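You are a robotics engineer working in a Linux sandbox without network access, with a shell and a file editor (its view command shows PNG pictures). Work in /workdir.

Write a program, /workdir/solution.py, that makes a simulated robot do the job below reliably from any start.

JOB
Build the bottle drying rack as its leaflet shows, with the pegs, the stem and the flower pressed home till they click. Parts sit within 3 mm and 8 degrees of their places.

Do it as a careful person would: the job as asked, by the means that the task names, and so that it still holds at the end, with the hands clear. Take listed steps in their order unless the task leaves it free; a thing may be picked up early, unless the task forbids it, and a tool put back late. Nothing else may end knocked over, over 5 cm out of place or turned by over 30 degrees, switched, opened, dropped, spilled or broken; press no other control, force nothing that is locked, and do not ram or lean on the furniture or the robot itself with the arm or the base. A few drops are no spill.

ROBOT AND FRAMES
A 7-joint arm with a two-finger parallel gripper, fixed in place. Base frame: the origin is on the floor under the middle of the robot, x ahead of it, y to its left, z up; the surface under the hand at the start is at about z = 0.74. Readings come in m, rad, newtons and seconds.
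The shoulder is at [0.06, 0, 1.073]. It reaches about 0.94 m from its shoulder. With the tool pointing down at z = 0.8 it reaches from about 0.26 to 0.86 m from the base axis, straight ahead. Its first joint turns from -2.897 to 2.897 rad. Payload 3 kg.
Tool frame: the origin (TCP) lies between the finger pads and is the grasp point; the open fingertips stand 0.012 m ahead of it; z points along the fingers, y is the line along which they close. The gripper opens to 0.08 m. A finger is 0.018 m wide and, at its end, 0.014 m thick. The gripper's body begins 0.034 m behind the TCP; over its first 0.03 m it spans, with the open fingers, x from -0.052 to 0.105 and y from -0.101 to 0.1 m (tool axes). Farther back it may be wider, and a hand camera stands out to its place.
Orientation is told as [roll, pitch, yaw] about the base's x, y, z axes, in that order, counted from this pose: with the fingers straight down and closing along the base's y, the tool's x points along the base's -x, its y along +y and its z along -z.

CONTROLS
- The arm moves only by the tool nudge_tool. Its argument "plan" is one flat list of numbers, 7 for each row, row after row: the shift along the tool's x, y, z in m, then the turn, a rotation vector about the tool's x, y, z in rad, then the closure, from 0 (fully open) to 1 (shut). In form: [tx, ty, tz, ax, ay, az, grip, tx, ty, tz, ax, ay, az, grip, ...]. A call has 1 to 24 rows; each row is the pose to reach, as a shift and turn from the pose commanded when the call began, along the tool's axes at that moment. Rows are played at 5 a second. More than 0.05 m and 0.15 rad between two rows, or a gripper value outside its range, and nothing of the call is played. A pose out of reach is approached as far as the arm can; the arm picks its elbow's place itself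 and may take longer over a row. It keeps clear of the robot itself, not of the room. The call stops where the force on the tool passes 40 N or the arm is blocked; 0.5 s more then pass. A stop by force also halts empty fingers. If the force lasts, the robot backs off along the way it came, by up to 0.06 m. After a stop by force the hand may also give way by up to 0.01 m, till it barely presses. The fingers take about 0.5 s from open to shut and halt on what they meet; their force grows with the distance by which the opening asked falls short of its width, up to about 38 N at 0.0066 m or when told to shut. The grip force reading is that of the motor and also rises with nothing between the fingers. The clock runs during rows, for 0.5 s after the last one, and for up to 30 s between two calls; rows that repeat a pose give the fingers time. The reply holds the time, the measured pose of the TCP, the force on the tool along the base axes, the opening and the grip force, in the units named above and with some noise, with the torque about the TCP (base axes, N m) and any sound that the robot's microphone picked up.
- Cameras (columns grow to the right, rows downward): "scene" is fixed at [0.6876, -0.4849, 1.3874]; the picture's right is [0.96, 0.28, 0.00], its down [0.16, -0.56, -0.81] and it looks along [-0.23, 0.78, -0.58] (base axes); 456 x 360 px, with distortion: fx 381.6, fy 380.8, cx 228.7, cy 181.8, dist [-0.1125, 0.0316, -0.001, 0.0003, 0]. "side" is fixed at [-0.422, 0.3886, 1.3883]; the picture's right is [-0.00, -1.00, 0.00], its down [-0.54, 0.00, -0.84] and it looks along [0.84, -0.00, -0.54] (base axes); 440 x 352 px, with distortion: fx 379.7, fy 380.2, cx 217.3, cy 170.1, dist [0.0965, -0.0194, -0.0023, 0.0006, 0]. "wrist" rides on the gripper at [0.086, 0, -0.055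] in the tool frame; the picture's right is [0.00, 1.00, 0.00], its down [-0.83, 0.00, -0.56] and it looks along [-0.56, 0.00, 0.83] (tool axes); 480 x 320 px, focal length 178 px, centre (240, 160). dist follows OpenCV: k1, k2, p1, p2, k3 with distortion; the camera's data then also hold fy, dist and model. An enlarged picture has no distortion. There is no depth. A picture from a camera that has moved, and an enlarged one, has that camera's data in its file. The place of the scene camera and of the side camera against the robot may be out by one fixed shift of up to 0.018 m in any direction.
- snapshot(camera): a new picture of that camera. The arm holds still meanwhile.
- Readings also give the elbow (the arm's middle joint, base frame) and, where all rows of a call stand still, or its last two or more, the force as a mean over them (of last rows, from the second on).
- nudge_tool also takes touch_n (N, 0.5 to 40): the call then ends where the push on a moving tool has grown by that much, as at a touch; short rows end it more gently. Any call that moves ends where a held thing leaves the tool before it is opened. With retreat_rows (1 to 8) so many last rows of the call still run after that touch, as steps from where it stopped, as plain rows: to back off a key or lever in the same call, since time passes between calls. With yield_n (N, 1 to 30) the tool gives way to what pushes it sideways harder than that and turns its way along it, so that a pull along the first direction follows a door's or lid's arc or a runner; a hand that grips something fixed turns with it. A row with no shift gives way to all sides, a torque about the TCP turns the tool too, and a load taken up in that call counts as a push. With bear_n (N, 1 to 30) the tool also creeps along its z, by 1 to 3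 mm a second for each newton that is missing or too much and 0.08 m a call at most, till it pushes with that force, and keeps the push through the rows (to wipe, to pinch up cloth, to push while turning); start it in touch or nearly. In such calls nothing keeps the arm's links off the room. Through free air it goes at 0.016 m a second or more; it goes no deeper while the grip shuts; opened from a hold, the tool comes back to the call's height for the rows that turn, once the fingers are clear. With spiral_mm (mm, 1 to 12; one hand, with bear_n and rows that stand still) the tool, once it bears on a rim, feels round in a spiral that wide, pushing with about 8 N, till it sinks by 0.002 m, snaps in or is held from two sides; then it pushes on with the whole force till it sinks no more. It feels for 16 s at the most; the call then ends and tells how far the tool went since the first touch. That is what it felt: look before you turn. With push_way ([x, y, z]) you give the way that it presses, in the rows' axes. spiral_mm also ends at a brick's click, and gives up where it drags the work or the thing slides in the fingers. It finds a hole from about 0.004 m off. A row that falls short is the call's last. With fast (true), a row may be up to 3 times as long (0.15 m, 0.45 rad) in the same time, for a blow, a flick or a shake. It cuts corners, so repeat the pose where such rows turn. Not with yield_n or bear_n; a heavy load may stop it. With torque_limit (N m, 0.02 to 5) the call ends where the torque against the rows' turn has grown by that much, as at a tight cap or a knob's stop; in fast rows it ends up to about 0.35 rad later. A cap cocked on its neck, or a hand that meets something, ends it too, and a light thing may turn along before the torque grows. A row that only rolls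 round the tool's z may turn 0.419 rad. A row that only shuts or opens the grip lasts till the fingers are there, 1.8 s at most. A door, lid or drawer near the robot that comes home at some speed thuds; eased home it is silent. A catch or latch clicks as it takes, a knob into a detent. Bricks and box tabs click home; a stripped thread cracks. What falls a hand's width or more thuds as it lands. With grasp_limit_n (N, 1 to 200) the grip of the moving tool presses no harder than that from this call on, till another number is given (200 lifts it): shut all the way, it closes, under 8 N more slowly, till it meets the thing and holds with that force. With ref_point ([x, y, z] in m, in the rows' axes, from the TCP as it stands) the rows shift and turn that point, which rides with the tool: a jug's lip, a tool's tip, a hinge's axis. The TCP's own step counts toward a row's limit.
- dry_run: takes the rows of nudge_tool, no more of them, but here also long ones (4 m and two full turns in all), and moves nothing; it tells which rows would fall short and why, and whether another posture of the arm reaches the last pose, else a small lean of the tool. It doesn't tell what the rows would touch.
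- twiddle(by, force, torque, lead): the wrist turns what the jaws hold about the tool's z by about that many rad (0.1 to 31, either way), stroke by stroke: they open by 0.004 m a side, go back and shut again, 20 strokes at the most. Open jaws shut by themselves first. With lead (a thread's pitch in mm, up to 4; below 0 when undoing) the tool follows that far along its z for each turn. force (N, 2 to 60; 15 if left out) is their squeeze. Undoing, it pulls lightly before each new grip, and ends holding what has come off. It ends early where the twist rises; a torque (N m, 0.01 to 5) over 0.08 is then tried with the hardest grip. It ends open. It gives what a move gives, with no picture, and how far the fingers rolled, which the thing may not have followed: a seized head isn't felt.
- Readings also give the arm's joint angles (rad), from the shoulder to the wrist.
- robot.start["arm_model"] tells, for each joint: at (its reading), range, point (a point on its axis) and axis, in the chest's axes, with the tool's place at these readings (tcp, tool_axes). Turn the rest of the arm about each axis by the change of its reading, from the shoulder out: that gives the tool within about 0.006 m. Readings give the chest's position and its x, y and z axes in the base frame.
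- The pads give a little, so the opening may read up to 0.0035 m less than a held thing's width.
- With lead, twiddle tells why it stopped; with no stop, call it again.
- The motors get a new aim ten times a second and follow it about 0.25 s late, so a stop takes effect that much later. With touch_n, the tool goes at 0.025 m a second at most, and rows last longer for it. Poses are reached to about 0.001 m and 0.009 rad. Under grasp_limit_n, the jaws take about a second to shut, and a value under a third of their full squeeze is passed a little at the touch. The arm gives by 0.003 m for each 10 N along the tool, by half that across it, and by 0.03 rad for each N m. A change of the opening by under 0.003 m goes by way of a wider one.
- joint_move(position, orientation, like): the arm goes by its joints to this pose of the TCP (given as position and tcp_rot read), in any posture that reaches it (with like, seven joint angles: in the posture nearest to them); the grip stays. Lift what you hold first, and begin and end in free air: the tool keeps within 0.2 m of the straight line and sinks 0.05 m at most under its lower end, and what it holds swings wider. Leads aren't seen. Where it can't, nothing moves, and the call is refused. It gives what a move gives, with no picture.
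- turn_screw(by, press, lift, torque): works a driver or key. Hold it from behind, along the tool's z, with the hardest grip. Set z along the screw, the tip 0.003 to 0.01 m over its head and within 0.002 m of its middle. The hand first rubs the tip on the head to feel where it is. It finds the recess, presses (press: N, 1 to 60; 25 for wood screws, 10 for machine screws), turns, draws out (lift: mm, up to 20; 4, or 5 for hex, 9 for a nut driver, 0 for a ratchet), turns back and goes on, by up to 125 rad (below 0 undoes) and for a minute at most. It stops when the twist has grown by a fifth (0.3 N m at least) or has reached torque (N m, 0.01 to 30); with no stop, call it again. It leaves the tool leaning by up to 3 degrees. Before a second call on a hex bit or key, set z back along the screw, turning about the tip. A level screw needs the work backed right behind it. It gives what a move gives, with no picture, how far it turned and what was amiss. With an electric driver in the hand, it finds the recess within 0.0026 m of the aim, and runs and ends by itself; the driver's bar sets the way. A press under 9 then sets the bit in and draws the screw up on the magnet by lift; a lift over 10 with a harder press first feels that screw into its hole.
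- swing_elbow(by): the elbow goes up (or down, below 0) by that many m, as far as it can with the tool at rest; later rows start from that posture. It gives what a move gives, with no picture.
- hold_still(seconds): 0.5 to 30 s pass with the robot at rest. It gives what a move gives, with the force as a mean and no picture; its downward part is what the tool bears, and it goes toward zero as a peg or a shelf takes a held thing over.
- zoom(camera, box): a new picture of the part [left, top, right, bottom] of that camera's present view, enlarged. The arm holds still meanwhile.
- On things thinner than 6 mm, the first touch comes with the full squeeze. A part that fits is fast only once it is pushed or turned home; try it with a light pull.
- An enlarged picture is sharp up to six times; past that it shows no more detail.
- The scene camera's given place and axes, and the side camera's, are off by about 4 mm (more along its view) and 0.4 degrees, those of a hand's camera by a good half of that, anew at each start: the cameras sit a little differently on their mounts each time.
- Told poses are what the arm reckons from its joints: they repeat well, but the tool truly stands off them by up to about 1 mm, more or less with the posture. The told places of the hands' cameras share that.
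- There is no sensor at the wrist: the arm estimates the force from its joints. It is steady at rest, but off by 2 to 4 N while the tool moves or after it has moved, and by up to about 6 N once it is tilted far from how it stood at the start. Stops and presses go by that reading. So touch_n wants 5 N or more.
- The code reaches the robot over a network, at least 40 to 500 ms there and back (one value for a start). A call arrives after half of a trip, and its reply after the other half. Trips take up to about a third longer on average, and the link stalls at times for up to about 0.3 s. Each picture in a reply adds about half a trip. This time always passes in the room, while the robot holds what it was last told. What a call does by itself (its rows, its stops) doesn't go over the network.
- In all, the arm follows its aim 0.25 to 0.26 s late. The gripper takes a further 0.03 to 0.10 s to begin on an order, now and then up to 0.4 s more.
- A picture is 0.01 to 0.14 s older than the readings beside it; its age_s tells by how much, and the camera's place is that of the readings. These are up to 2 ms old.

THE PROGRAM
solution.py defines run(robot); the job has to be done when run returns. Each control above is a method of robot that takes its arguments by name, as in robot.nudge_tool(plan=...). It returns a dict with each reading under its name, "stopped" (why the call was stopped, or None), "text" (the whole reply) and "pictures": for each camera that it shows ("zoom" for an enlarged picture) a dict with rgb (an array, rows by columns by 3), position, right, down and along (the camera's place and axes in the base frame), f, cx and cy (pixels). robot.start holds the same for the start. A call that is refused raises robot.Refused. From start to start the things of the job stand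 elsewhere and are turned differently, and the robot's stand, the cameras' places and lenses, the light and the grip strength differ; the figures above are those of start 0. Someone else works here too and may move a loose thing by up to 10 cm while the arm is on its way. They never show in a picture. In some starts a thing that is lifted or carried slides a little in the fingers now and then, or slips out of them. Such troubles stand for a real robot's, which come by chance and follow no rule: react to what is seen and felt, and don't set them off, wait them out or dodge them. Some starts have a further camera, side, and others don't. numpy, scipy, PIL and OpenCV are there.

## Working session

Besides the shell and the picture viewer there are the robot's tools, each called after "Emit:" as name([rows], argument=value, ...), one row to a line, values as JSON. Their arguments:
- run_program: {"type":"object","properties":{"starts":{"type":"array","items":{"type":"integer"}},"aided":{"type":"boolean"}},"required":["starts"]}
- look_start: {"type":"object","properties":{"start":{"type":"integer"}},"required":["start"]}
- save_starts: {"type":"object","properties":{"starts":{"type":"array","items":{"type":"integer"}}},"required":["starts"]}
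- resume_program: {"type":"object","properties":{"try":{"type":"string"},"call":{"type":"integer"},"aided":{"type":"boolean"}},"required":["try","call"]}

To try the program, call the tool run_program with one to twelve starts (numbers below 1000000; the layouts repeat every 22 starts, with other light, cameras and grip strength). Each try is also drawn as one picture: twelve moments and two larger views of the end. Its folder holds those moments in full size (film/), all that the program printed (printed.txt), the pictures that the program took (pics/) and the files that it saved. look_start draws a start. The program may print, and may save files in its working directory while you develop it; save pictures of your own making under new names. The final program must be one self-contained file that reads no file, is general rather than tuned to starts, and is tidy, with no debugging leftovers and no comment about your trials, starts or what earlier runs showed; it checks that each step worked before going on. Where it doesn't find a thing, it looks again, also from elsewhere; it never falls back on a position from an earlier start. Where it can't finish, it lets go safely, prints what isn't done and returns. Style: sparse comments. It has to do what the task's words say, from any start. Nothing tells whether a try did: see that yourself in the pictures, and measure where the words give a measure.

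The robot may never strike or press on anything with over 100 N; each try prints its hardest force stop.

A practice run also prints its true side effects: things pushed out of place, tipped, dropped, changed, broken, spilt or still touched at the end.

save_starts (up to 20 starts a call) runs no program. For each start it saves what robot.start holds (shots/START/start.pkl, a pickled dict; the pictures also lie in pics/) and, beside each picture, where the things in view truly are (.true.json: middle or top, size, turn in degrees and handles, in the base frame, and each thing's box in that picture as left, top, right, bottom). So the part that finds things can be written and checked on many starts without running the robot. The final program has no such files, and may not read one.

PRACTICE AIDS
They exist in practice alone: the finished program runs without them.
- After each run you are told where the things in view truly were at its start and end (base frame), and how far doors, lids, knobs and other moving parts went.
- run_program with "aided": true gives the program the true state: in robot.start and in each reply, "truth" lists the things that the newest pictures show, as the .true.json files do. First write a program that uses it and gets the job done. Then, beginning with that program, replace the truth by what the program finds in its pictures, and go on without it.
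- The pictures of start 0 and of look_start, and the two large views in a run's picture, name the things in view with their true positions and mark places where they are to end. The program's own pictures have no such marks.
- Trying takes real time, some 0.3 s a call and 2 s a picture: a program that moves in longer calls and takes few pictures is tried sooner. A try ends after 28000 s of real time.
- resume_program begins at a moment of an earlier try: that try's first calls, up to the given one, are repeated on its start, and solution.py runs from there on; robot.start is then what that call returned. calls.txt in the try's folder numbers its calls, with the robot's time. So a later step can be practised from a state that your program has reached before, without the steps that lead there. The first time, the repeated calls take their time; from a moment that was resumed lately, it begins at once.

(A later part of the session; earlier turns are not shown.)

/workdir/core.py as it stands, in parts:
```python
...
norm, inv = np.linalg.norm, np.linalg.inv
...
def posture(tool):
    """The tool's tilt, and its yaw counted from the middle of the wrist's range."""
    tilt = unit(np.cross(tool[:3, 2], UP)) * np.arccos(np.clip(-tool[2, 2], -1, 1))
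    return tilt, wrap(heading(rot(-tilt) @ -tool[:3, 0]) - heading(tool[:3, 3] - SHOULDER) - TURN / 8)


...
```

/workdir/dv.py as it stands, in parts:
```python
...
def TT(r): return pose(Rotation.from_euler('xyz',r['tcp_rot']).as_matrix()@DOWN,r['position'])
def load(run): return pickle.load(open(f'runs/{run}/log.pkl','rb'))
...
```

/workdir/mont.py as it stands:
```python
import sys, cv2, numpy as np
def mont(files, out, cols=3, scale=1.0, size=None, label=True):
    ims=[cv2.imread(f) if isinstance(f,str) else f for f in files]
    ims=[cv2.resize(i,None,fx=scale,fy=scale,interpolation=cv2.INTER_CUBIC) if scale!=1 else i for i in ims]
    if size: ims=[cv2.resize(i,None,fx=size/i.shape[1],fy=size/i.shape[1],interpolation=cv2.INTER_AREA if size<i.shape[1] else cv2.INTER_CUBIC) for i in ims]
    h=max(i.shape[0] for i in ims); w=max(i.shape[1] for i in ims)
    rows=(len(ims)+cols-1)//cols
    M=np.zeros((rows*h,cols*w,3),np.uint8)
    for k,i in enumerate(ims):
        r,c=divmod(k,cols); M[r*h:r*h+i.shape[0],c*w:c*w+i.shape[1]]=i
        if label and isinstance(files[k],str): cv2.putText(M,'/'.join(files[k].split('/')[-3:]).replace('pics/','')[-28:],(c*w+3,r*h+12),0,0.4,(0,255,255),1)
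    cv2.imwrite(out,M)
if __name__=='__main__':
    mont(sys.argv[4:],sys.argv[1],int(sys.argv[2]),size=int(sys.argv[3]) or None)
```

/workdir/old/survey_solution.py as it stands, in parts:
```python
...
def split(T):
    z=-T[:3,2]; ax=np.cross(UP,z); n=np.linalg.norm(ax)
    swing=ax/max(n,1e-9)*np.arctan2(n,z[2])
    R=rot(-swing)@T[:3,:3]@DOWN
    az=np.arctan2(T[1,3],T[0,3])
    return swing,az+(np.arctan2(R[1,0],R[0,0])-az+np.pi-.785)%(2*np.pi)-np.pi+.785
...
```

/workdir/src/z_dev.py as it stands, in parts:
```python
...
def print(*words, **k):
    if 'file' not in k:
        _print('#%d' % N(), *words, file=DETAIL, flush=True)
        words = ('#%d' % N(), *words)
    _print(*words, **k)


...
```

```bash
cd /workdir; cp -r src old/src_037; awk '/^#621 flower: a hoop/,/^#680/' runs/037_start302/detail.txt | grep -v "fit[0-9]" | cut -c1-220 | tail -22; grep -E "STATE|examined|laid|hoop at" runs/037_start306/detail.txt | awk '/^#520/,0' | cut -c1-220
```

```text
#621 flower: a hoop had to be laid down elsewhere
#621 STATE regroup flower
#643    kept? flower 0.55 [-0.1  0.1  0.2  0.  -0.1 -0.1]
#643    kept? sleeve 0.69 [-0.1 -0.1 -0.3 -0.1  0.1  0. ]
#643    kept? wide ring 0.71 [-0.1  0.1 -0.6  0.1  0.2 -0.1]
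#643    kept? hoop 0.77 [ 0.3  0.1  0.  -0.3 -0.1 -0.4]
#643    kept? narrow ring 0.34 [ 0.   0.1 -0.2 -0.1 -0.3 -0.1]
#651    examined hoop [0.3535 0.4801 0.7828] 0.88 (array([0.3459, 0.4372, 0.7594]), 9)
#659    examined narrow ring [0.1625 0.6074 0.744 ] 0.8 (array([0.163 , 0.6069, 0.7431]), 0)
#659 STATE pick flower
#659 hoop at [0.348  0.4356 0.7596] lean 0 wrist 0.52 tilt 0.15 stretch 0.431 room [0.0022 0.0015] grasp [0.    0.    0.052] 0.83 later 1.79 0.8s
#670      t=1504.8 nudge_tool stopped in row 19: touch; the commanded pose now lies on the row's line, as far along as t | heard None [0.1719, 0.5272, 0.7687] [0.2, -1.7, 4.2] 0.0729
#672 flower: a hoop had to be laid down elsewhere
#672 STATE regroup flower
#676 flower: the place is out of reach
#676 STATE regroup flower
#678 flower: the place is out of reach
#678 STATE regroup flower
#680 flower: the place is out of reach
#520 flower: a pot had to be laid down elsewhere
#520 STATE regroup flower
#548    examined pot [ 0.5238 -0.4394  0.7848] 0.76 (array([ 0.5239, -0.4395,  0.7435]), 0)
#548 STATE pick flower
#591    examined flower [0.5634 0.0887 0.764 ] 0.73 (array([0.5653, 0.091 , 0.755 ]), 69)
#591 STATE pick hoop
#591 hoop at [0.4662 0.1565 0.7473] lean 90 wrist -0.86 tilt 0.00 stretch 0.380 room [0.0816 0.0248] grasp [0.    0.033 0.015] 0.22 later 0.05 3.5s
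#609 hoop: a hoop had to be laid down elsewhere
#609 STATE regroup hoop
#638    examined hoop [ 0.4241 -0.063   0.7801] 0.07 (array([ 0.4216, -0.0644,  0.8296]), 175)
#646    examined hoop [ 0.4919 -0.0636  0.7819] 0.04 (array([ 0.4912, -0.0635,  0.7434]), 1)
#654    examined hoop [ 0.3194 -0.4365  0.748 ] 0.88 (array([ 0.3643, -0.3858,  0.7474]), 90)
#654 STATE pick hoop
#654 hoop at [ 0.3864 -0.5084  0.747 ] lean 78 wrist 0.30 tilt 0.20 stretch 0.534 room [0.0367 0.0306] grasp [0.    0.    0.054] 0.20 later 0.01 2.9s
#667 hoop: a hoop had to be laid down elsewhere
#667 STATE regroup hoop
#696    examined hoop [ 0.424  -0.0648  0.7802] 0.07 (array([ 0.4215, -0.0656,  0.8285]), 175)
#704    examined hoop [ 0.4926 -0.0633  0.7818] 0.03 (array([ 0.4911, -0.0634,  0.8038]), 180)
#712    examined hoop [0.406  0.1935 0.752 ] 0.89 (array([0.3976, 0.1541, 0.7595]), 98)
#712 STATE pick hoop
#712 hoop at [ 0.3642 -0.3856  0.7477] lean 90 wrist -0.04 tilt 0.00 stretch 0.463 room [0.102 0.045] grasp [0.    0.    0.072] 0.31 later 0.02 4.1s
#727 hoop: a hoop had to be laid down elsewhere
#727 STATE regroup hoop
#757    examined hoop [ 0.4239 -0.0654  0.7801] 0.09 (array([ 0.4951, -0.0592,  0.7763]), 90)
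#765    examined hoop [ 0.4922 -0.0637  0.7819] 0.03 (array([ 0.4917, -0.0638,  0.7438]), 1)
#773    examined hoop [0.5324 0.2199 0.744 ] 0.88 (array([0.5075, 0.151 , 0.748 ]), 90)
#773 STATE pick hoop
#773 hoop at [0.3978 0.1541 0.7603] lean 99 wrist -0.75 tilt 0.20 stretch 0.373 room [0.0415 0.0412] grasp [ 0.    -0.033  0.035] 0.10 later 0.14 2.8s
#791 hoop: a hoop had to be laid down elsewhere
#791 STATE regroup hoop
#821    examined hoop [ 0.4238 -0.0654  0.7797] 0.07 (array([ 0.4209, -0.0657,  0.8287]), 175)
#829    examined hoop [ 0.4924 -0.0635  0.7818] 0.03 (array([ 0.4919, -0.0641,  0.7432]), 1)
```

View /workdir/runs/037_start302/film.png

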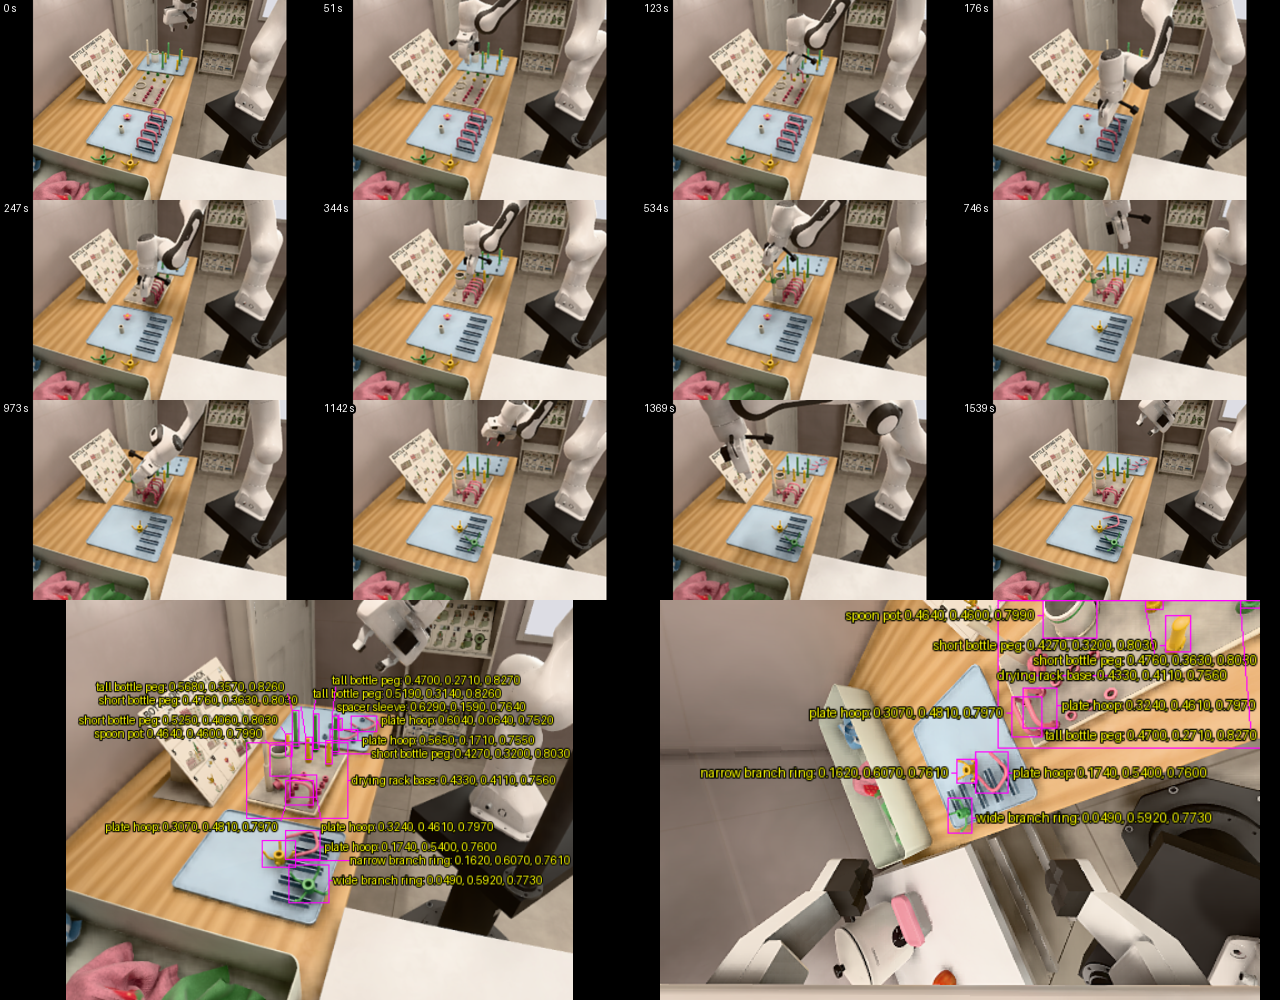

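```bash
cd /workdir && cat > t_st.py <<'EOF'
from dv import *
L=load('037_start302')
for i in range(660,682):
    n,k,r=L[i]
    if 'position' in r:
        T=TT(r); print(i,n,len(k.get('plan',[]))//7,np.round(r['position'],3),'yaw %.2f tilt %.2f'%(posture(T)[1],norm(posture(T)[0])),np.round(r['joint angles'],2),[l[:200] for l in r['text'].split('\n') if 'reach' in l or 'limit' in l])
print(L[676][2]['text'])
S=L[0][2]['arm_model']; print(S)
EOF
python3 t_st.py | cut -c1-420
```

```text
660 nudge_tool 18 [0.352 0.432 0.905] yaw 0.53 tilt 0.15 [ 1.48  0.2  -0.52  2.33  0.41  0.64 -1.65] []
662 nudge_tool 13 [0.358 0.427 0.845] yaw 0.58 tilt 0.20 [ 1.41  0.35 -0.46  2.3   0.65  0.6  -1.91] []
664 nudge_tool 2 [0.358 0.425 0.843] yaw 0.55 tilt 0.28 [ 1.34  0.34 -0.4   2.32  0.8   0.58 -2.02] []
665 nudge_tool 9 [0.352 0.432 0.81 ] yaw 0.53 tilt 0.28 [ 1.31  0.43 -0.34  2.29  0.88  0.53 -2.07] []
666 nudge_tool 1 [0.351 0.432 0.81 ] yaw 0.53 tilt 0.28 [ 1.31  0.43 -0.34  2.29  0.88  0.53 -2.07] []
667 nudge_tool 5 [0.352 0.432 0.853] yaw 0.53 tilt 0.28 [ 1.38  0.32 -0.42  2.32  0.77  0.59 -1.97] []
668 nudge_tool 24 [0.206 0.508 0.926] yaw 1.92 tilt 0.75 [ 0.06  0.36  1.1   2.35 -2.4   0.16 -0.63] []
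669 nudge_tool 10 [0.172 0.527 0.803] yaw 2.25 tilt 0.90 [ 0.35  0.71  0.89  2.37 -2.79  0.67 -0.79] []
670 nudge_tool 19 [0.172 0.527 0.769] yaw 2.25 tilt 0.90 [ 0.4   0.81  0.83  2.33 -2.85  0.72 -0.79] []
671 nudge_tool 1 [0.172 0.527 0.769] yaw 2.25 tilt 0.90 [ 0.4   0.81  0.83  2.33 -2.85  0.72 -0.79] []
672 nudge_tool 5 [0.166 0.508 0.809] yaw 2.25 tilt 0.90 [ 0.32  0.66  0.92  2.43 -2.8   0.68 -0.75] []
673 nudge_tool 1 [0.166 0.509 0.809] yaw 2.25 tilt 0.90 [ 0.32  0.66  0.92  2.43 -2.8   0.68 -0.75] []
674 nudge_tool 2 [0.161 0.494 0.821] yaw 2.24 tilt 0.90 [ 0.28  0.6   0.96  2.49 -2.79  0.67 -0.72] []
675 nudge_tool 8 [0.16  0.493 1.12 ] yaw 2.24 tilt 0.90 [ 0.64 -0.3   0.59  2.25 -2.6  -0.27 -0.44] []
676 nudge_tool 24 [0.247 0.367 1.119] yaw 1.47 tilt 0.66 [ 1.18 -0.34 -0.22  2.3  -2.86 -0.57  0.55] ['out of reach, approached as far as the arm can: row 13 (row 13: joint 5, 6 at its end (1 is at the shoulder); short by 0.007 m and 0.052 rad)']
677 nudge_tool 1 [0.247 0.367 1.119] yaw 1.47 tilt 0.66 [ 1.18 -0.34 -0.21  2.3  -2.86 -0.57  0.55] []
678 nudge_tool 3 [0.246 0.363 1.122] yaw 1.47 tilt 0.67 [ 1.18 -0.36 -0.21  2.31 -2.86 -0.57  0.55] ['out of reach, approached as far as the arm can: row 2 (row 2: joint 5, 6 at its end (1 is at the shoulder); short by 0.008 m and 0.017 rad)']
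679 nudge_tool 1 [0.246 0.363 1.122] yaw 1.47 tilt 0.67 [ 1.18 -0.36 -0.21  2.31 -2.86 -0.57  0.55] []
680 nudge_tool 2 [0.246 0.362 1.123] yaw 1.47 tilt 0.68 [ 1.18 -0.37 -0.21  2.32 -2.86 -0.57  0.55] ['out of reach, approached as far as the arm can: row 1 (row 1: joint 5, 6 at its end (1 is at the shoulder); short by 0.007 m and 0.0 rad)']
681 nudge_tool 1 [0.246 0.362 1.124] yaw 1.47 tilt 0.68 [ 1.18 -0.37 -0.21  2.32 -2.86 -0.57  0.55] []
t: 1514.8
position: [0.2469, 0.3668, 1.1187]
tcp_rot: [-0.613, 0.274, -3.018]
ft_force: [-0.4, -0.5, 2.6]
wrist_torque: [0.06, 0.09, 0.15]
grip_width: 0.0799
grip_force: 0.1
joint angles: [1.183, -0.344, -0.216, 2.299, -2.857, -0.572, 0.553]
elbow: [0.065, -0.0348, 1.398]
out of reach, approached as far as the arm can: row 13 (row 13: joint 5, 6 at its end (1 is at the shoulder); short by 0.007 m and 0.052 rad)
joints allow a turn about the tool's z of: [1.571, -4.189]
chest position: [-0.0001, -0.0001, 1.0731]
chest axes: [[1.0, 0.0, 0.0], [0.0, 1.0, 0.0], [0.0, 0.0, 1.0]]
{'at': [0.3721, -0.20211, 0.02443, 2.35742, 0.00628, 0.98576, 0.39322], 'range': [[-2.86234, 2.86234], [-1.72788, 1.72788], [-2.86234, 2.86234], [0.10472, 3.03687], [-2.86234, 2.86234], [-0.57596, 3.12414], [-3.64774, 2.07694]], 'point': [[0.06, 0.0, 0.0], [0.06, 0.0, 0.0], [0.0009, -0.0231, 0.3096], [0.0754, 0.0082, 0.3261], [0.4132, 0.1486, 0.1831], [0.4132, 0.1486, 0.1831], [0.4945, 0.1824, 0.0761]], 'axis': [[0.0
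```

```bash
cd /workdir && awk '/^#555 flower: a wide/,/^#661/' runs/037_start304/detail.txt | grep -v "fit[0-9]" | cut -c1-230 | tail -22; grep -h "heard \[\?'\?.*thud" runs/037_start304/detail.txt | cut -c1-220; cat > t_j5.py <<'EOF'
from dv import *
import sys
for run in sorted(glob.glob('runs/037_start*'))+sorted(glob.glob('runs/036_start*')):
    L=pickle.load(open(run+'/log.pkl','rb')); J=np.array([[i,*r['joint angles']] for i,(n,k,r) in enumerate(L) if 'joint angles' in r])
    a=J[J[:,0]<360]; b=J[J[:,0]>=360]
    print(run,'nominal max j5 %.2f min j6 %.2f'%(abs(a[:,5]).max(),a[:,6].min()),'later %.2f %.2f'%(abs(b[:,5]).max(),b[:,6].min()),flush=True)
EOF
python3 t_j5.py; grep -E "examined flower|flower at" runs/037_start30[0-7]/detail.txt | grep -v "lean [0-9] " | awk -F: '!s[$1]++' | cut -c1-200
```

```text
#555 flower: a wide ring had to be laid down elsewhere
#555 STATE regroup flower
#577    kept? flower 0.68 [ 0.3  0.1  0.3  0.  -0.3 -0.1]
#577    kept? narrow ring 0.39 [ 0.1 -0.1  1.  -0.3 -0.1  0.1]
#585    examined wide ring [0.6277 0.1079 0.761 ] 0.86 (array([0.6276, 0.1077, 0.7431]), 0)
#593    examined narrow ring [0.5556 0.1679 0.76  ] 0.75 (array([0.5537, 0.1679, 0.7434]), 0)
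#593 STATE pick flower
#593 hoop at [ 0.5293 -0.1334  0.76  ] lean 0 wrist 1.10 tilt 0.00 stretch 0.404 room [0.0071 0.005 ] grasp [0.    0.    0.052] 0.80 later 2.08 0.7s
#604      t=1375.2 nudge_tool stopped in row 19: touch; the commanded pose now lies on the row's line, as far along as t | heard None [0.4651, 0.2282, 0.7798] [-2.3, -0.9, 3.4] 0.0726
#606 flower: a hoop had to be laid down elsewhere
#606 STATE regroup flower
#628    kept? flower 0.67 [ 0.1  0.1 -0.1 -0.1 -0.2  0.1]
#628    kept? narrow ring 0.4 [ 0.2 -0.   0.9 -0.4 -0.1 -0. ]
#636    examined hoop [0.431  0.2252 0.764 ] 0.89 (array([0.5024, 0.2096, 0.761 ]), 89)
#643    examined narrow ring [0.5556 0.1679 0.76  ] 0.76 (array([0.5537, 0.168 , 0.7435]), 0)
#643 STATE pick flower
#643 hoop at [ 0.5283 -0.1034  0.76  ] lean 0 wrist -2.11 tilt 0.15 stretch 0.390 room [0.0146 0.0054] grasp [0.    0.    0.052] 0.83 later 1.79 1.6s
#659      t=1566.5 nudge_tool stopped in row 19: touch; the commanded pose now lies on the row's line, as far along as t | heard None [0.4768, -0.4326, 0.7686] [-1.9, -1.2, 1.4] 0.0726
#661 flower: a hoop had to be laid down elsewhere
#415      t=800.5 nudge_tool  | heard thud [0.5641, -0.136, 1.0057] [0.6, 0.8, 3.3] 0.047
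#801      t=2009.2 nudge_tool  | heard thud, thud, thud [0.2596, -0.4277, 1.12] [0.1, 0.6, 2.2] 0.0359
runs/037_start300 nominal max j5 1.07 min j6 0.04 later 2.35 0.06
runs/037_start301 nominal max j5 0.64 min j6 0.17 later 2.09 -0.08
runs/037_start302 nominal max j5 0.60 min j6 0.22 later 2.87 -0.58
runs/037_start303 nominal max j5 0.41 min j6 0.12 later 0.42 0.33
runs/037_start304 nominal max j5 0.45 min j6 0.26 later 2.86 -0.41
runs/037_start305 nominal max j5 0.93 min j6 -0.14 later 0.88 0.32
runs/037_start306 nominal max j5 0.78 min j6 0.01 later 1.37 0.13
runs/037_start307 nominal max j5 0.66 min j6 0.02 later 0.46 0.02
runs/036_start225 nominal max j5 0.98 min j6 0.04 later 0.66 0.29
runs/036_start233 nominal max j5 0.61 min j6 0.08 later 0.58 0.69
runs/037_start300/detail.txt:#402    examined flower [0.7855 0.3312 0.7545] 0.66 (array([0.7732, 0.3347, 0.7504]), 67)
runs/037_start301/detail.txt:#455    examined flower [0.3614 0.4459 0.76  ] 0.7 (array([0.358 , 0.4426, 0.7492]), 67)
runs/037_start302/detail.txt:#403    examined flower [0.3914 0.5023 0.78  ] 0.68 (array([0.3955, 0.5101, 0.7698]), 68)
runs/037_start303/detail.txt:#386    examined flower [0.3076 0.4145 0.7537] 0.79 (array([0.3087, 0.4147, 0.74  ]), 3)
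runs/037_start304/detail.txt:#445    examined flower [ 0.6081 -0.0669  0.7564] 0.72 (array([ 0.6085, -0.0673,  0.7778]), 178)
runs/037_start305/detail.txt:#404    examined flower [ 0.4274 -0.2091  0.752 ] 0.79 (array([ 0.4362, -0.2191,  0.7401]), 2)
runs/037_start306/detail.txt:#387    examined flower [ 0.5173 -0.1747  0.78  ] 0.69 (array([ 0.5214, -0.1735,  0.7701]), 68)
runs/037_start307/detail.txt:#426    examined flower [0.4343 0.3163 0.7555] 0.66 (array([0.4341, 0.3147, 0.7784]), 178)
```

```bash
cd /workdir; ls; wc -l src/*.py; cat build.sh
```

```text
__pycache__
build.sh
calib.pkl
core.py
dv.py
ed.py
exp
explib.py
geo.py
keys.pkl
l7.pkl
mont.py
old
pics
replay.py
runs
sh2.sh
shots
show.sh
solution.py
src
start0
t_ax.py
t_base.py
t_base2.py
t_c233.py
t_cache.py
t_cal.py
t_cal2.py
t_carve.py
t_chg.py
t_col.py
t_end.py
t_ex.py
t_ex2.py
t_ex3.py
t_f233.py
t_f233b.py
t_fall.py
t_far.py
t_fore.py
t_fore2.py
t_h225.py
t_hoop.py
t_j5.py
t_keep.py
t_l7.py
t_l7b.py
t_leaf.py
t_lie.py
t_map.py
t_mem.py
t_o.py
t_pics.py
t_plan.py
t_plan2.py
t_plan3.py
t_q.py
t_rand.py
t_rand2.py
t_rand3.py
t_rim.py
t_ring.py
t_scan.py
t_slide.py
t_st.py
t_stem.py
t_stem2.py
t_top.py
t_trace.py
t_track.py
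t_tray.py
t_tw.py
t_w233.py
t_when.py
t_why.py
tr.py
truth_all.py
v
x_base.npy
x_hoop.py
x_plans.py
   369 src/a_geometry.py
   341 src/b_vision.py
   185 src/c_arm.py
   287 src/d_scene.py
   322 src/e_plan.py
   428 src/f_task.py
   234 src/z_dev.py
  2166 total
#!/bin/bash
cd /workdir; cat src/[a-f]_*.py > core.py
if [ "$1" = final ]; then grep -v '^ *note(' core.py > solution.py; elif [ "$1" = dev ]; then cat core.py src/z_dev.py > solution.py; echo -e "$2" >> solution.py; fi
python3 -m py_compile solution.py core.py
```

```bash
cd /workdir; cat src/c_arm.py
```

```text
# ---------------------------------------------------------------- arm

SHOULDER = np.array([0.06, 0, 1.073])
DOWN = pointing_down(0)[:3, :3]
WIDEST = 0.08
HIGH = 1.12
NEAREST, FARTHEST = 0.21, 0.713
UPPER_ARM, FOREARM = 0.3266, 0.3928
WRIST_RANGE = Tube(-0.262, -0.152, 0.172, 0.075)


class Setback(Exception):
    """A step did not go as it should."""


def posture(tool):
    """The tool's tilt, and its yaw counted from the middle of the wrist's range."""
    tilt = unit(np.cross(tool[:3, 2], UP)) * np.arccos(np.clip(-tool[2, 2], -1, 1))
    return tilt, wrap(heading(rot(-tilt) @ -tool[:3, 0]) - heading(tool[:3, 3] - SHOULDER) - TURN / 8)


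def stretch(tool):
    """The way from the shoulder to the wrist."""
    axis = tool[:3, 2]
    back = tool[:3, 3] - 0.207 * axis - SHOULDER
    return back - 0.088 * unit(back - axis * (back @ axis))


def forearm(tool):
    """Its direction from the wrist while the elbow is up, and how far the wrist is bent."""
    way = stretch(tool)
    span = min(norm(way), FARTHEST)
    angle = np.arccos((span ** 2 + FOREARM ** 2 - UPPER_ARM ** 2) / (2 * span * FOREARM)) + 0.21
    angle += np.arctan2(-way[2], norm(way[:2]))
    inward = -unit(way * [1, 1, 0])
    return inward * np.cos(angle) + UP * np.sin(angle), np.arctan2(-tool[2, 2], -tool[:3, 2] @ inward) - angle


def links(tool):
    """The wrist and the forearm, from the tool toward the shoulder."""
    axis, (up, bend) = tool[:3, 2], forearm(tool)
    back = tool[:3, 3] - 0.207 * axis
    out = unit(axis * (up @ axis) - up) * np.sign(bend)
    wrist, left = back - 0.088 * out, np.cross(out, axis)
    return [Rod(back + 0.06 * axis, back - 0.04 * axis, 0.047), Rod(back, wrist, 0.051),
            Rod(wrist + 0.02 * left, wrist + 0.08 * left, 0.054),
            Rod(wrist + 0.07 * left, wrist + 0.25 * up + 0.03 * left, 0.055)]


def wrist_room(tool, points):
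    """The gap that is left whichever way the wrist stands."""
    return WRIST_RANGE.distance(apply(inv(tool), points), hollow=True).min(initial=1)


def within_reach(tool, nearest=0., farthest=FARTHEST + 0.003):
    """The pose moved in or out as far as the arm needs."""
    way = stretch(tool)
    spread = np.clip(norm(way[:2]), nearest, np.sqrt(farthest ** 2 - way[2] ** 2))
    return shift(unit(way * [1, 1, 0]) * (spread - norm(way[:2]))) @ tool


def line(start, goal, step=0.04, swing=0.125):
    """Poses from the start to the goal that keep the arm and the wrist within their range."""
    (tilt, yaw), (last_tilt, last_yaw) = posture(start), posture(goal)
    a, b = start[:3, 3], goal[:3, 3]
    turn = abs(last_yaw - yaw) + norm(last_tilt - tilt) + norm((b - a)[:2]) / 0.3
    count = int(np.ceil(max(norm(b - a) / step, turn / swing, 1)))
    path = []
    for t in np.arange(1, count + 1) / count:
        point = a + (b - a) * t
        upright = pointing_down(point, yaw + (last_yaw - yaw) * t + heading(point - SHOULDER) + TURN / 8)
        path.append(within_reach(pose(rot(tilt + (last_tilt - tilt) * t) @ upright[:3, :3], point)))
    return path


class Arm:
    """The robot's controls in terms of poses. `aim` is the pose last commanded."""

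    def __init__(self, robot):
        self.robot, self.reading = robot, robot.start
        self.camera = Camera(robot.start['pictures']['wrist'])
        self.aim, self.trust = self.tool, 1
        self.opening = WIDEST
        self.clicked = False

    @property
    def tool(self):
        return pose(Rotation.from_euler('xyz', self.reading['tcp_rot']).as_matrix() @ DOWN, self.reading['position'])

    @property
    def width(self):
        return self.reading['grip_width']

    @property
    def push(self):
        return self.reading['ft_force'][2]

    def call(self, control, **arguments):
        try:
            reply = getattr(self.robot, control)(**arguments)
        except self.robot.Refused as refusal:
            raise Setback(f'{control} was refused: {refusal}') from None
        self.clicked |= 'snap' in str(reply.get('heard'))
        return reply

    def plan(self, path):
        steps = [inv(self.aim) @ T for T in path]
        return [float(x) for T in steps for x in (*T[:3, 3], *rotvec(T[:3, :3]), 1 - self.opening / WIDEST)]

    def play(self, path, **options):
        """Runs through the poses; returns why it stopped, if it did."""
        for i in range(0, len(path), 24):
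            rows = path[i:i + 24]
            self.reading = self.call('nudge_tool', plan=self.plan(rows), **options)
            short = 'out of reach' in self.reading['text'] and norm((self.tool - rows[-1])[:3] * [1, 1, 1, 10]) > 0.02
            if self.reading['stopped'] or short:
                self.aim, self.trust = self.tool, 1
                return self.reading['stopped'] or 'the place is out of reach'
            self.aim = rows[-1]

    def move(self, *goals, step=0.04):
        """Goes through the goals in straight lines, with a pause at each corner."""
        path = line(self.aim, goals[0], step)
        for goal in goals[1:]:
            if norm(goal - path[-1]) > 1e-4:
                path += [path[-1]] + line(path[-1], goal, step)
        stopped = self.play(path)
        if stopped:
            raise Setback(stopped)
        miss = inv(self.aim) @ self.tool
        self.trust = min(self.trust + 1, 8)
        self.aim = self.aim @ twist(np.r_[miss[:3, 3], rotvec(miss[:3, :3])] / self.trust)

    def lift(self, height, step=0.02):
        self.move(raised(self.aim, height), step=step)

    def rise(self):
        self.lift(max(HIGH - self.aim[2, 3], 0), 0.04)

    def unwind(self, limit=1.1):
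        """Turning the hand winds up the upper arm, which swings the elbow aside."""
        if abs(self.reading['joint angles'][2]) > limit:
            self.rise()
        joints = self.reading['joint angles']
        if abs(joints[2]) > limit:
            like = [heading(self.aim[:3, 3] - SHOULDER), joints[1] * np.cos(joints[2]), 0, joints[3], 0, joints[5],
                    -TURN / 8 - posture(self.aim)[1]]
            with contextlib.suppress(Setback):
                self.reading = self.call('joint_move', position=self.reading['position'],
                                         orientation=self.reading['tcp_rot'], like=[float(q) for q in like])
                self.aim, self.trust = self.tool, 1

    def feel(self, way, force, step=0.002):
        """Goes slowly by this vector till something is touched; returns the length left."""
        start, trust, count = self.aim, self.trust, int(np.ceil(norm(way) / step))
        if not self.play([shift(way * (i + 1) / count) @ start for i in range(count)], touch_n=force):
            return 0.
        gone = (self.tool - start)[:3, 3] @ unit(way)
        self.aim, self.trust = shift(unit(way) * gone) @ start, min(trust, 3)
        return max(norm(way) - gone, 1e-4)

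    def approach(self, goal):
        """Goes gently to the goal; tells whether something was touched on the way."""
        return bool(self.play(line(self.aim, goal, 0.005), touch_n=10))

    def spiral(self, force, width):
        """Feels round for a hole below, and presses into it."""
        down = [float(x) for x in -self.aim[2, :3]]
        self.play([self.aim] * 2, bear_n=force, spiral_mm=width * 1000, push_way=down)
        self.aim, self.trust = self.tool, 1

    def grip(self, opening):
        self.opening = min(opening, WIDEST)
        self.play([self.aim])

    def look(self, points=None):
        """A picture from the hand, enlarged around the points if there are any."""
        if points is None:
            picture = self.call('snapshot', camera='wrist')['pictures']['wrist']
        else:
            frame = self.camera.box_around(apply(inv(self.tool), points))
            picture = self.call('zoom', camera='wrist', box=frame)['pictures']['zoom']
        return View(self.camera, picture, self.tool, self.width)
```

```bash
cd /workdir; cat src/f_task.py
```

```text
# ---------------------------------------------------------------- task

ATTEMPTS = 20


def turned(offset):
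    return abs(heading(offset[:3, 0])) > 0.1


def askew(offset):
    """Whether a part's pose against its seat is too far off."""
    return norm(offset[:3, 3]) > 0.004 or lean(offset) > 0.055 or turned(offset)


class Builder:
    """`held` is the part in the fingers, with its pose in the tool frame."""

    def __init__(self, robot):
        self.arm = Arm(robot)
        self.scene = Scene(self.arm)
        self.held = self.grasp = self.origin = None
        self.offered = False

    def travel(self, goal):
        """Goes over everything to the goal."""
        arm = self.arm
        arm.unwind()
        height = headroom(self.scene, arm.aim, goal, max(arm.width, arm.opening), self.held)
        way = [raised(T, height - T[2, 3]) for T in (arm.aim, goal)]
        if wrist_room(raised(goal, -0.09), self.scene.points()) < 0.015:
            arm.move(*way)
            arm.unwind(0.15)
            way = []
        arm.move(*way, goal)

    def pick(self, seat):
        """Fallen parts go first."""
        scene = self.scene
        things = [thing for thing in scene.loose if thing.shape is seat.shape]

        def fitting(grasp):
            return placing(scene, seat, inv(grasp.local), grasp.loosened)[0]

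        fallen = [thing for thing in things if lean(thing.pose) > 0.5]
        choice = not scene.undone(seat) and (choose(scene, fallen, fitting) or choose(scene, things, fitting))
        if not choice:
            raise Setback(f'a {self.rearrange(seat, things).shape.name} had to be laid down elsewhere')
        self.take(*choice)
        self.arm.lift(0.03, 0.01)

    def rearrange(self, seat, things):
        """Moves one of the things to the free place, or else a part that is in its way; returns what it moved.

        Once the thing is out, the parts that had to leave their seats go back.
        """
        scene = self.scene
        choice = removal(scene, things) or removal(scene, (other for t in things for other in hindrances(scene, t)))
        if not choice:
            scene.shunned.clear()
            raise Setback(f'no {seat.shape.name} is within reach')
        thing, depth = choice[0], 0
        if thing.seat:
            thing.seat.filled, thing.seat, depth = False, None, thing.seat.depth
            scene.loose.append(thing)
        self.take(*choice)
        self.origin = None
        self.arm.lift(0.03 + depth, 0.01)
        self.put_down()
        if thing in things and scene.undone(seat):
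            scene.survey()
            for other in scene.undone(seat):
                self.fill(other)
        return thing

    def take(self, thing, T, grasp):
        arm, scene, shape = self.arm, self.scene, thing.shape
        thing.pose = T
        blockers = near(scene.points([thing]), thing.middle, 0.2)

        def tool_at(distance):
            return backed(thing.pose @ grasp.local, distance)

        def see(views):
            spread = [0.002, 0.002, 0.0015, 0.03, 0.03, 0.06 * bool(shape.fold)]
            found, quality = locate(shape, thing.pose, views, spread, blockers, thing.pose)
            if quality < 0.45 or norm(apply(found, grasp.point) - apply(T, grasp.point)) > 0.02:
                raise Setback(f'the {shape.name} is not where it was')
            thing.pose = found

        arm.opening = grasp.opening
        self.travel(raised(tool_at(APPROACH), 0.06))
        first = arm.look()
        scene.check(first, thing)
        see([first])
        scene.shunned.append(tool_at(0))
        if arm.approach(tool_at(APPROACH + 0.002)):
            raise Setback(f'the hand met something on its way to the {shape.name}')
        second = arm.look(thing.skin)
        see([second])
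        see([first, second])
        arm.move(tool_at(APPROACH))
        left = arm.feel(arm.aim[:3, 2] * APPROACH, 10, 0.004)
        low = lowest(tool_at(0), hand_boxes(grasp.opening)) < thing.skin[:, 2].min() + 0.003
        lying = lean(thing.pose) > 0.5
        caught = grasp.catches(shape, inv(arm.tool) @ thing.pose)
        if left > max(0.01 * caught, 0.005 * low):
            raise Setback(f'the hand met something at the {shape.name}')
        if left and caught and not lying:
            arm.lift(0.001)
        if low and lying and not left:
            arm.feel(-UP * 0.006, 6, 0.001)
        arm.grip(0)
        if not grasp.least < arm.width + 0.001 < grasp.width + 0.0035:
            raise Setback(f'the grasp missed the {shape.name}')
        scene.shunned.pop()
        scene.loose = [other for other in scene.loose if other is not thing]
        self.held = Thing(shape, grasp.clamped(inv(arm.tool) @ thing.pose))
        self.grasp, self.origin = grasp, thing.pose

    def see_held(self, view, blockers=()):
        held, tool = self.held, self.arm.tool
        T, quality = locate(held.shape, tool @ held.pose, [view], [0.001, 0.001, 0.001, 0.025, 0.025, 0.005],
                            blockers, self.grasp.contact(tool @ held.pose), free=[1, 0.2, 1, 1, 1, 4])
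        if quality < 0.4:
            raise Setback(f'the {held.shape.name} is not in the hand as it should be')
        held.pose = inv(tool) @ T
        note('PADS', held.shape.name, round(quality, 2), apply(held.pose, self.grasp.point) * 1e3, six(held.pose @ self.grasp.local))

    def blockers(self, at):
        load = [apply(self.arm.tool, self.held.skin)] if self.held else []
        return joined([near(self.scene.points(base=False), at, 0.3), *load])

    def see_base(self, view, at, reach):
        scene = self.scene
        spread = np.array([0.6, 0.6, 0.1, 0.4, 0.4, 3]) * reach
        base, quality = fit(BASE, scene.base, [view], spread, reach, self.blockers(at), shift(at))
        if 0 < quality < 0.4:
            raise Setback('the base is not where it was')
        scene.base = base

    def see_stem(self, view, top):
        scene = self.scene
        stem = next(thing for thing in scene.built() if thing.shape is STEM)
        blockers = self.blockers(top)
        blockers = blockers[STEM.distance(apply(inv(stem.pose), blockers)) > 0.002]
        T, quality = fit(STEM_TOP, stem.pose, [view], np.array([0.001, 0.001, 0.0004, 0.002, 0.002, 0]), 0.002,
                         blockers, shift(top))
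        if quality > 0.45:
            scene.base = shift(apply(T @ inv(stem.pose), top) - top) @ scene.base

    def install(self, seat):
        arm, scene, held = self.arm, self.scene, self.held
        cost, local = placing(scene, seat, held.pose, self.grasp.loosened)
        if cost == np.inf:
            raise Setback(f'the {seat.shape.name} cannot be put in as it is held')

        def tool_at(height):
            return raised(scene.base @ local, height) @ inv(held.pose)

        def mouth():
            return apply(scene.base @ local, UP * seat.depth)

        self.travel(tool_at(seat.depth + 0.04))
        self.offered = True
        view = arm.look()
        self.see_base(view, mouth(), 0.004)
        self.see_held(view)
        if seat.on_stem:
            self.see_stem(view, mouth())
        gap, play = (0.022, 0.001) if seat.on_stem else (0.012, 0.002)
        arm.clicked = False
        for aside in play * np.array([0 * X, 0 * X, X, -X, Y, -Y, 2 * X, -2 * X]):
            if not arm.approach(tool_at(seat.depth + gap)):
                around = mouth() - UP * 0.02 * seat.on_stem + circle(np.arange(8) * TURN / 8) * 0.045
                view = arm.look(np.r_[apply(arm.tool, held.skin), around])
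                if seat.on_stem:
                    self.see_stem(view, mouth())
                else:
                    self.see_base(view, mouth(), 0.002)
                self.see_held(view, near(scene.points(base=False), mouth(), 0.15))
                arm.approach(shift(apply(spin(heading(arm.aim[:3, 0])), aside)) @ tool_at(seat.depth + 0.004))
            note('miss', six(inv(arm.aim) @ arm.tool), six(inv(tool_at(seat.depth + 0.004)) @ arm.tool))
            if self.push_home(seat, (scene.base @ local)[2, 3]):
                return self.release(seat)
            arm.lift(gap, 0.006)
        raise Setback(f'the {seat.shape.name} does not go in')

    def push_home(self, seat, level):
        """Tells whether the part went in; level is the height of its foot when it is home."""
        arm, held = self.arm, self.held

        def height():
            return (arm.tool @ held.pose)[2, 3] - level

        if not arm.clicked:
            arm.feel(-UP * (height() + 0.006 if seat.clicks else min(height() + 0.002, 0.019)), 8)
        note('entered', round(height(), 4), 'of', round(seat.depth, 4), arm.clicked, arm.reading['ft_force'])
        entered = height() < seat.depth - 0.004
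        if not seat.clicks:
            way = height() - fall(seat, held.pose)
            if entered and way > 0.001:
                arm.feel(-UP * (way + 0.001), 10, 0.004 if seat.on_stem else 0.002)
            return entered
        above_rim = height() - seat.depth
        if not entered and not arm.clicked:
            arm.spiral(18, 0.004)
            note('spiral', round(height(), 4), arm.clicked)
        for force in (18, 25, 30):
            if not arm.clicked and height() < above_rim + seat.depth - 0.002 + entered:
                arm.feel(-UP * (max(height(), 0) + force / 2500), force)
                note('pressed', round(height(), 4), arm.clicked, arm.reading['ft_force'])
        if arm.clicked and arm.push < 6:
            arm.feel(-UP * 0.005, 10, 0.001)
            note('after', round(height(), 4), arm.reading['ft_force'])
        if not arm.clicked and not entered:
            held.pose = inv(arm.tool) @ raised(arm.tool @ held.pose, -above_rim)
        return arm.clicked

    def release(self, seat):
        arm = self.arm
        if arm.push > 6:
            arm.lift((arm.push - 3) / 3000)
        if seat.shape is HOOP and self.grasp.along is Y:
            self.wedge(seat)
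        elif seat.shape is HOOP:
            foot = self.scene.base @ seat.local
            arm.move(foot @ spin(-0.04, Y) @ inv(foot) @ arm.aim)
        self.let_go()

    def wedge(self, seat):
        """A hoop tips in its sockets unless it is twisted against their walls, which the loosened fingers do softly."""
        arm, home = self.arm, self.scene.base @ seat.local
        upright, self.held = arm.aim, None
        for _ in range(5):
            arm.grip(self.grasp.width + 0.002)
            arm.opening = max(arm.opening, arm.width)
            arm.play(line(arm.aim, home @ spin(0.165) @ inv(home) @ upright))
            arm.opening = self.grasp.loosened
            arm.play(line(arm.aim, upright) + [upright])
            T = self.inspect(seat, [arm.look(apply(home, HOOP.skin))])
            if T is None or lean(inv(home) @ T) < 0.036:
                return
            upright = shift(-home[:3, 0] * 0.0004 * np.sign(T[:3, 2] @ home[:3, 0])) @ upright
            arm.move(upright)

    def stand_up(self, seat, T):
        """A leaning hoop leaves no room for a finger at its top, so the fingers slide onto it from its outer leg."""
        arm, home = self.arm, self.scene.base @ seat.local
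        self.grasp = grasps(HOOP)[0]
        cost, local = placing(self.scene, seat, inv(self.grasp.local), self.grasp.loosened)
        if cost == np.inf:
            raise Setback('the hoop cannot be reached in its seat')
        top = self.scene.base @ local @ self.grasp.local
        off = apply(inv(home) @ T, UP * 0.052)[0]
        aside = off - np.clip(off, -0.0027, 0.0027)
        before, beside, around = (shift(home[:3, :3] @ [x, y, -0.013]) @ top
                                  for x, y in ((aside, -0.051), (aside, -0.041), (0, -0.038)))
        arm.opening = 0.014
        self.travel(before)
        arm.move(beside, around, top, step=0.004)
        self.wedge(seat)
        self.let_go()

    def let_go(self):
        arm, self.held = self.arm, None
        if arm.opening < self.grasp.loosened:
            arm.grip(self.grasp.loosened)
        clear = backed(arm.aim, 0.025)
        arm.move(clear, raised(clear, 0.025), step=0.015)

    def inspect(self, seat, views, least=0.35):
        """The pose of the part in its seat, or None if it is not there."""
        scene, home = self.scene, self.scene.base @ seat.local
        others = [thing for thing in scene.built() if norm(thing.pose - home) > 1e-6]
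        blockers = joined(thing.skin for thing in others + scene.loose + [Thing(BASE, scene.base)])
        spread = [0.001, 0.001, 0.0015, 0.05, 0.05, 0.05 * bool(seat.shape.fold)]
        T, quality = locate(seat.shape, home, views, spread, near(blockers, home[:3, 3], 0.2), home)
        note('inspected', seat.shape.name, round(quality, 2), six(seat.offset(scene.base, T)))
        return T if quality > least and norm(seat.offset(scene.base, T)[:3, 3]) < 0.007 else None

    def straighten(self, seat, T):
        """Grips a part that stands in its seat and sets it right."""
        arm, scene = self.arm, self.scene
        if seat.shape is HOOP and seat.offset(scene.base, T)[2, 3] < 0.003:
            return self.stand_up(seat, T)
        choice = choose(scene, [Thing(seat.shape, T)])
        if not choice:
            raise Setback(f'the {seat.shape.name} cannot be reached in its seat')
        self.take(*choice)
        T = arm.tool @ self.held.pose
        offset = seat.offset(scene.base, T)
        home, error = T @ inv(offset), np.r_[offset[:2, 3], 0, rotvec(offset[:3, :3])]
        path = [raised(home @ twist(share * error), offset[2, 3]) for share in np.linspace(0.9, 0, 10)]
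        arm.clicked = False
        arm.play([part @ inv(self.held.pose) for part in path], touch_n=15)
        if not self.push_home(seat, home[2, 3]):
            raise Setback(f'the {seat.shape.name} does not go in')
        self.release(seat)

    def confirm(self, seat):
        """A part that does not click is looked at once the fingers have left it."""
        for _ in range(4):
            T = self.inspect(seat, [self.arm.look(apply(self.scene.base @ seat.local, seat.shape.skin))])
            if T is None:
                raise Setback(f'the {seat.shape.name} is not in its seat')
            if not askew(seat.offset(self.scene.base, T)):
                return
            self.straighten(seat, T)
        raise Setback(f'the {seat.shape.name} does not stay straight')

    def put_down(self):
        """At the part's origin if it has one, else on the free place."""
        held, opening = self.held, self.grasp.opening
        tool = laying(self.scene, held, opening) if self.origin is None else self.origin @ inv(held.pose)
        self.travel(raised(tool, 0.035))
        self.arm.feel(-UP * 0.037, 8)
        self.arm.grip(opening)
        self.let_go()

    def back_off(self):
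        arm = self.arm
        if self.held and arm.width < 0.7 * self.grasp.least:
            self.held = None
        if not self.held:
            arm.grip(max(arm.opening, arm.width + 0.01))
            arm.move(backed(arm.aim, 0.02), step=0.01)

    def regroup(self, seat, attempt):
        """Finds out afresh how things stand; returns the pose of the part if it is in its seat."""
        scene = self.scene
        self.back_off()
        if self.held and (self.origin is None or attempt % 3 == 0):
            self.put_down()
        home = Thing(seat.shape, scene.base @ seat.local)
        if self.held:
            scene.find_base(scene.circle_round(home.middle))
            return None
        if self.offered:
            seated = self.inspect(seat, scene.circle_round(home.middle, home.surroundings), 0.5)
            if seated is not None:
                return seated
        scene.survey()

    def fill(self, seat):
        self.offered = seat.filled
        seat.filled = False
        for attempt in range(self.offered, ATTEMPTS):
            try:
                seated = self.regroup(seat, attempt) if attempt else None
                if seated is not None:
                    self.straighten(seat, seated)
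                else:
                    if not self.held:
                        self.pick(seat)
                    self.install(seat)
                if not seat.clicks:
                    self.confirm(seat)
                seat.filled = True
                return
            except Setback as setback:
                print(f'{seat.shape.name}: {setback}')
        raise Setback(f'the {seat.shape.name} could not be fitted')

    def review(self):
        """The parts that do not click may have shifted since they were put in."""
        scene = self.scene
        for rounds_left in range(4, -1, -1):
            seats, views = scene.overview(HOOP, POT)
            scene.base = locate(BASE, scene.base, views, [0.001, 0.001, 0.0003, 0.002, 0.002, 0.01],
                                scene.points(base=False))[0]
            poses = [(seat, self.inspect(seat, views)) for seat in seats]
            amiss = [seat for seat, T in poses if T is None or askew(seat.offset(scene.base, T))]
            seats, views = scene.overview(WIDE, NARROW)
            poses = [(seat, self.inspect(seat, views, 0.5)) for seat in seats]
            rings = {seat: T for seat, T in poses if T is not None and turned(seat.offset(scene.base, T))}
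            if not amiss and not rings:
                return
            if not rounds_left:
                raise Setback('not straight: ' + ', '.join(seat.shape.name for seat in [*amiss, *rings]))
            for seat, T in rings.items():
                self.turn_back(seat, T)
            for seat in amiss:
                self.fill(seat)

    def turn_back(self, seat, T):
        """The flower keeps a ring on the stem, so it is only turned, never lifted."""
        seat.filled = False
        try:
            self.straighten(seat, T)
        except Setback as setback:
            print(f'{seat.shape.name}: {setback}')
            self.held = None
            self.back_off()
        finally:
            seat.filled = True

    def build(self):
        for attempt in range(4):
            try:
                self.scene.begin()
                break
            except Setback as setback:
                print(setback)
        else:
            raise Setback('the table could not be surveyed')
        for seat in self.scene.seats:
            self.fill(seat)
        self.review()

    def withdraw(self):
        for step in (self.back_off, lambda: self.held and self.put_down(), self.arm.rise):
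            try:
                step()
            except Setback as setback:
                print(setback)


def run(robot):
    builder = Builder(robot)
    try:
        builder.build()
        print('The rack is built.')
    except Setback as setback:
        left = [seat.shape.name for seat in builder.scene.seats if not seat.filled]
        print(f'Stopped: {setback}. Not fitted: {", ".join(left) or "nothing, but the last check is not done"}.')
        builder.withdraw()
```

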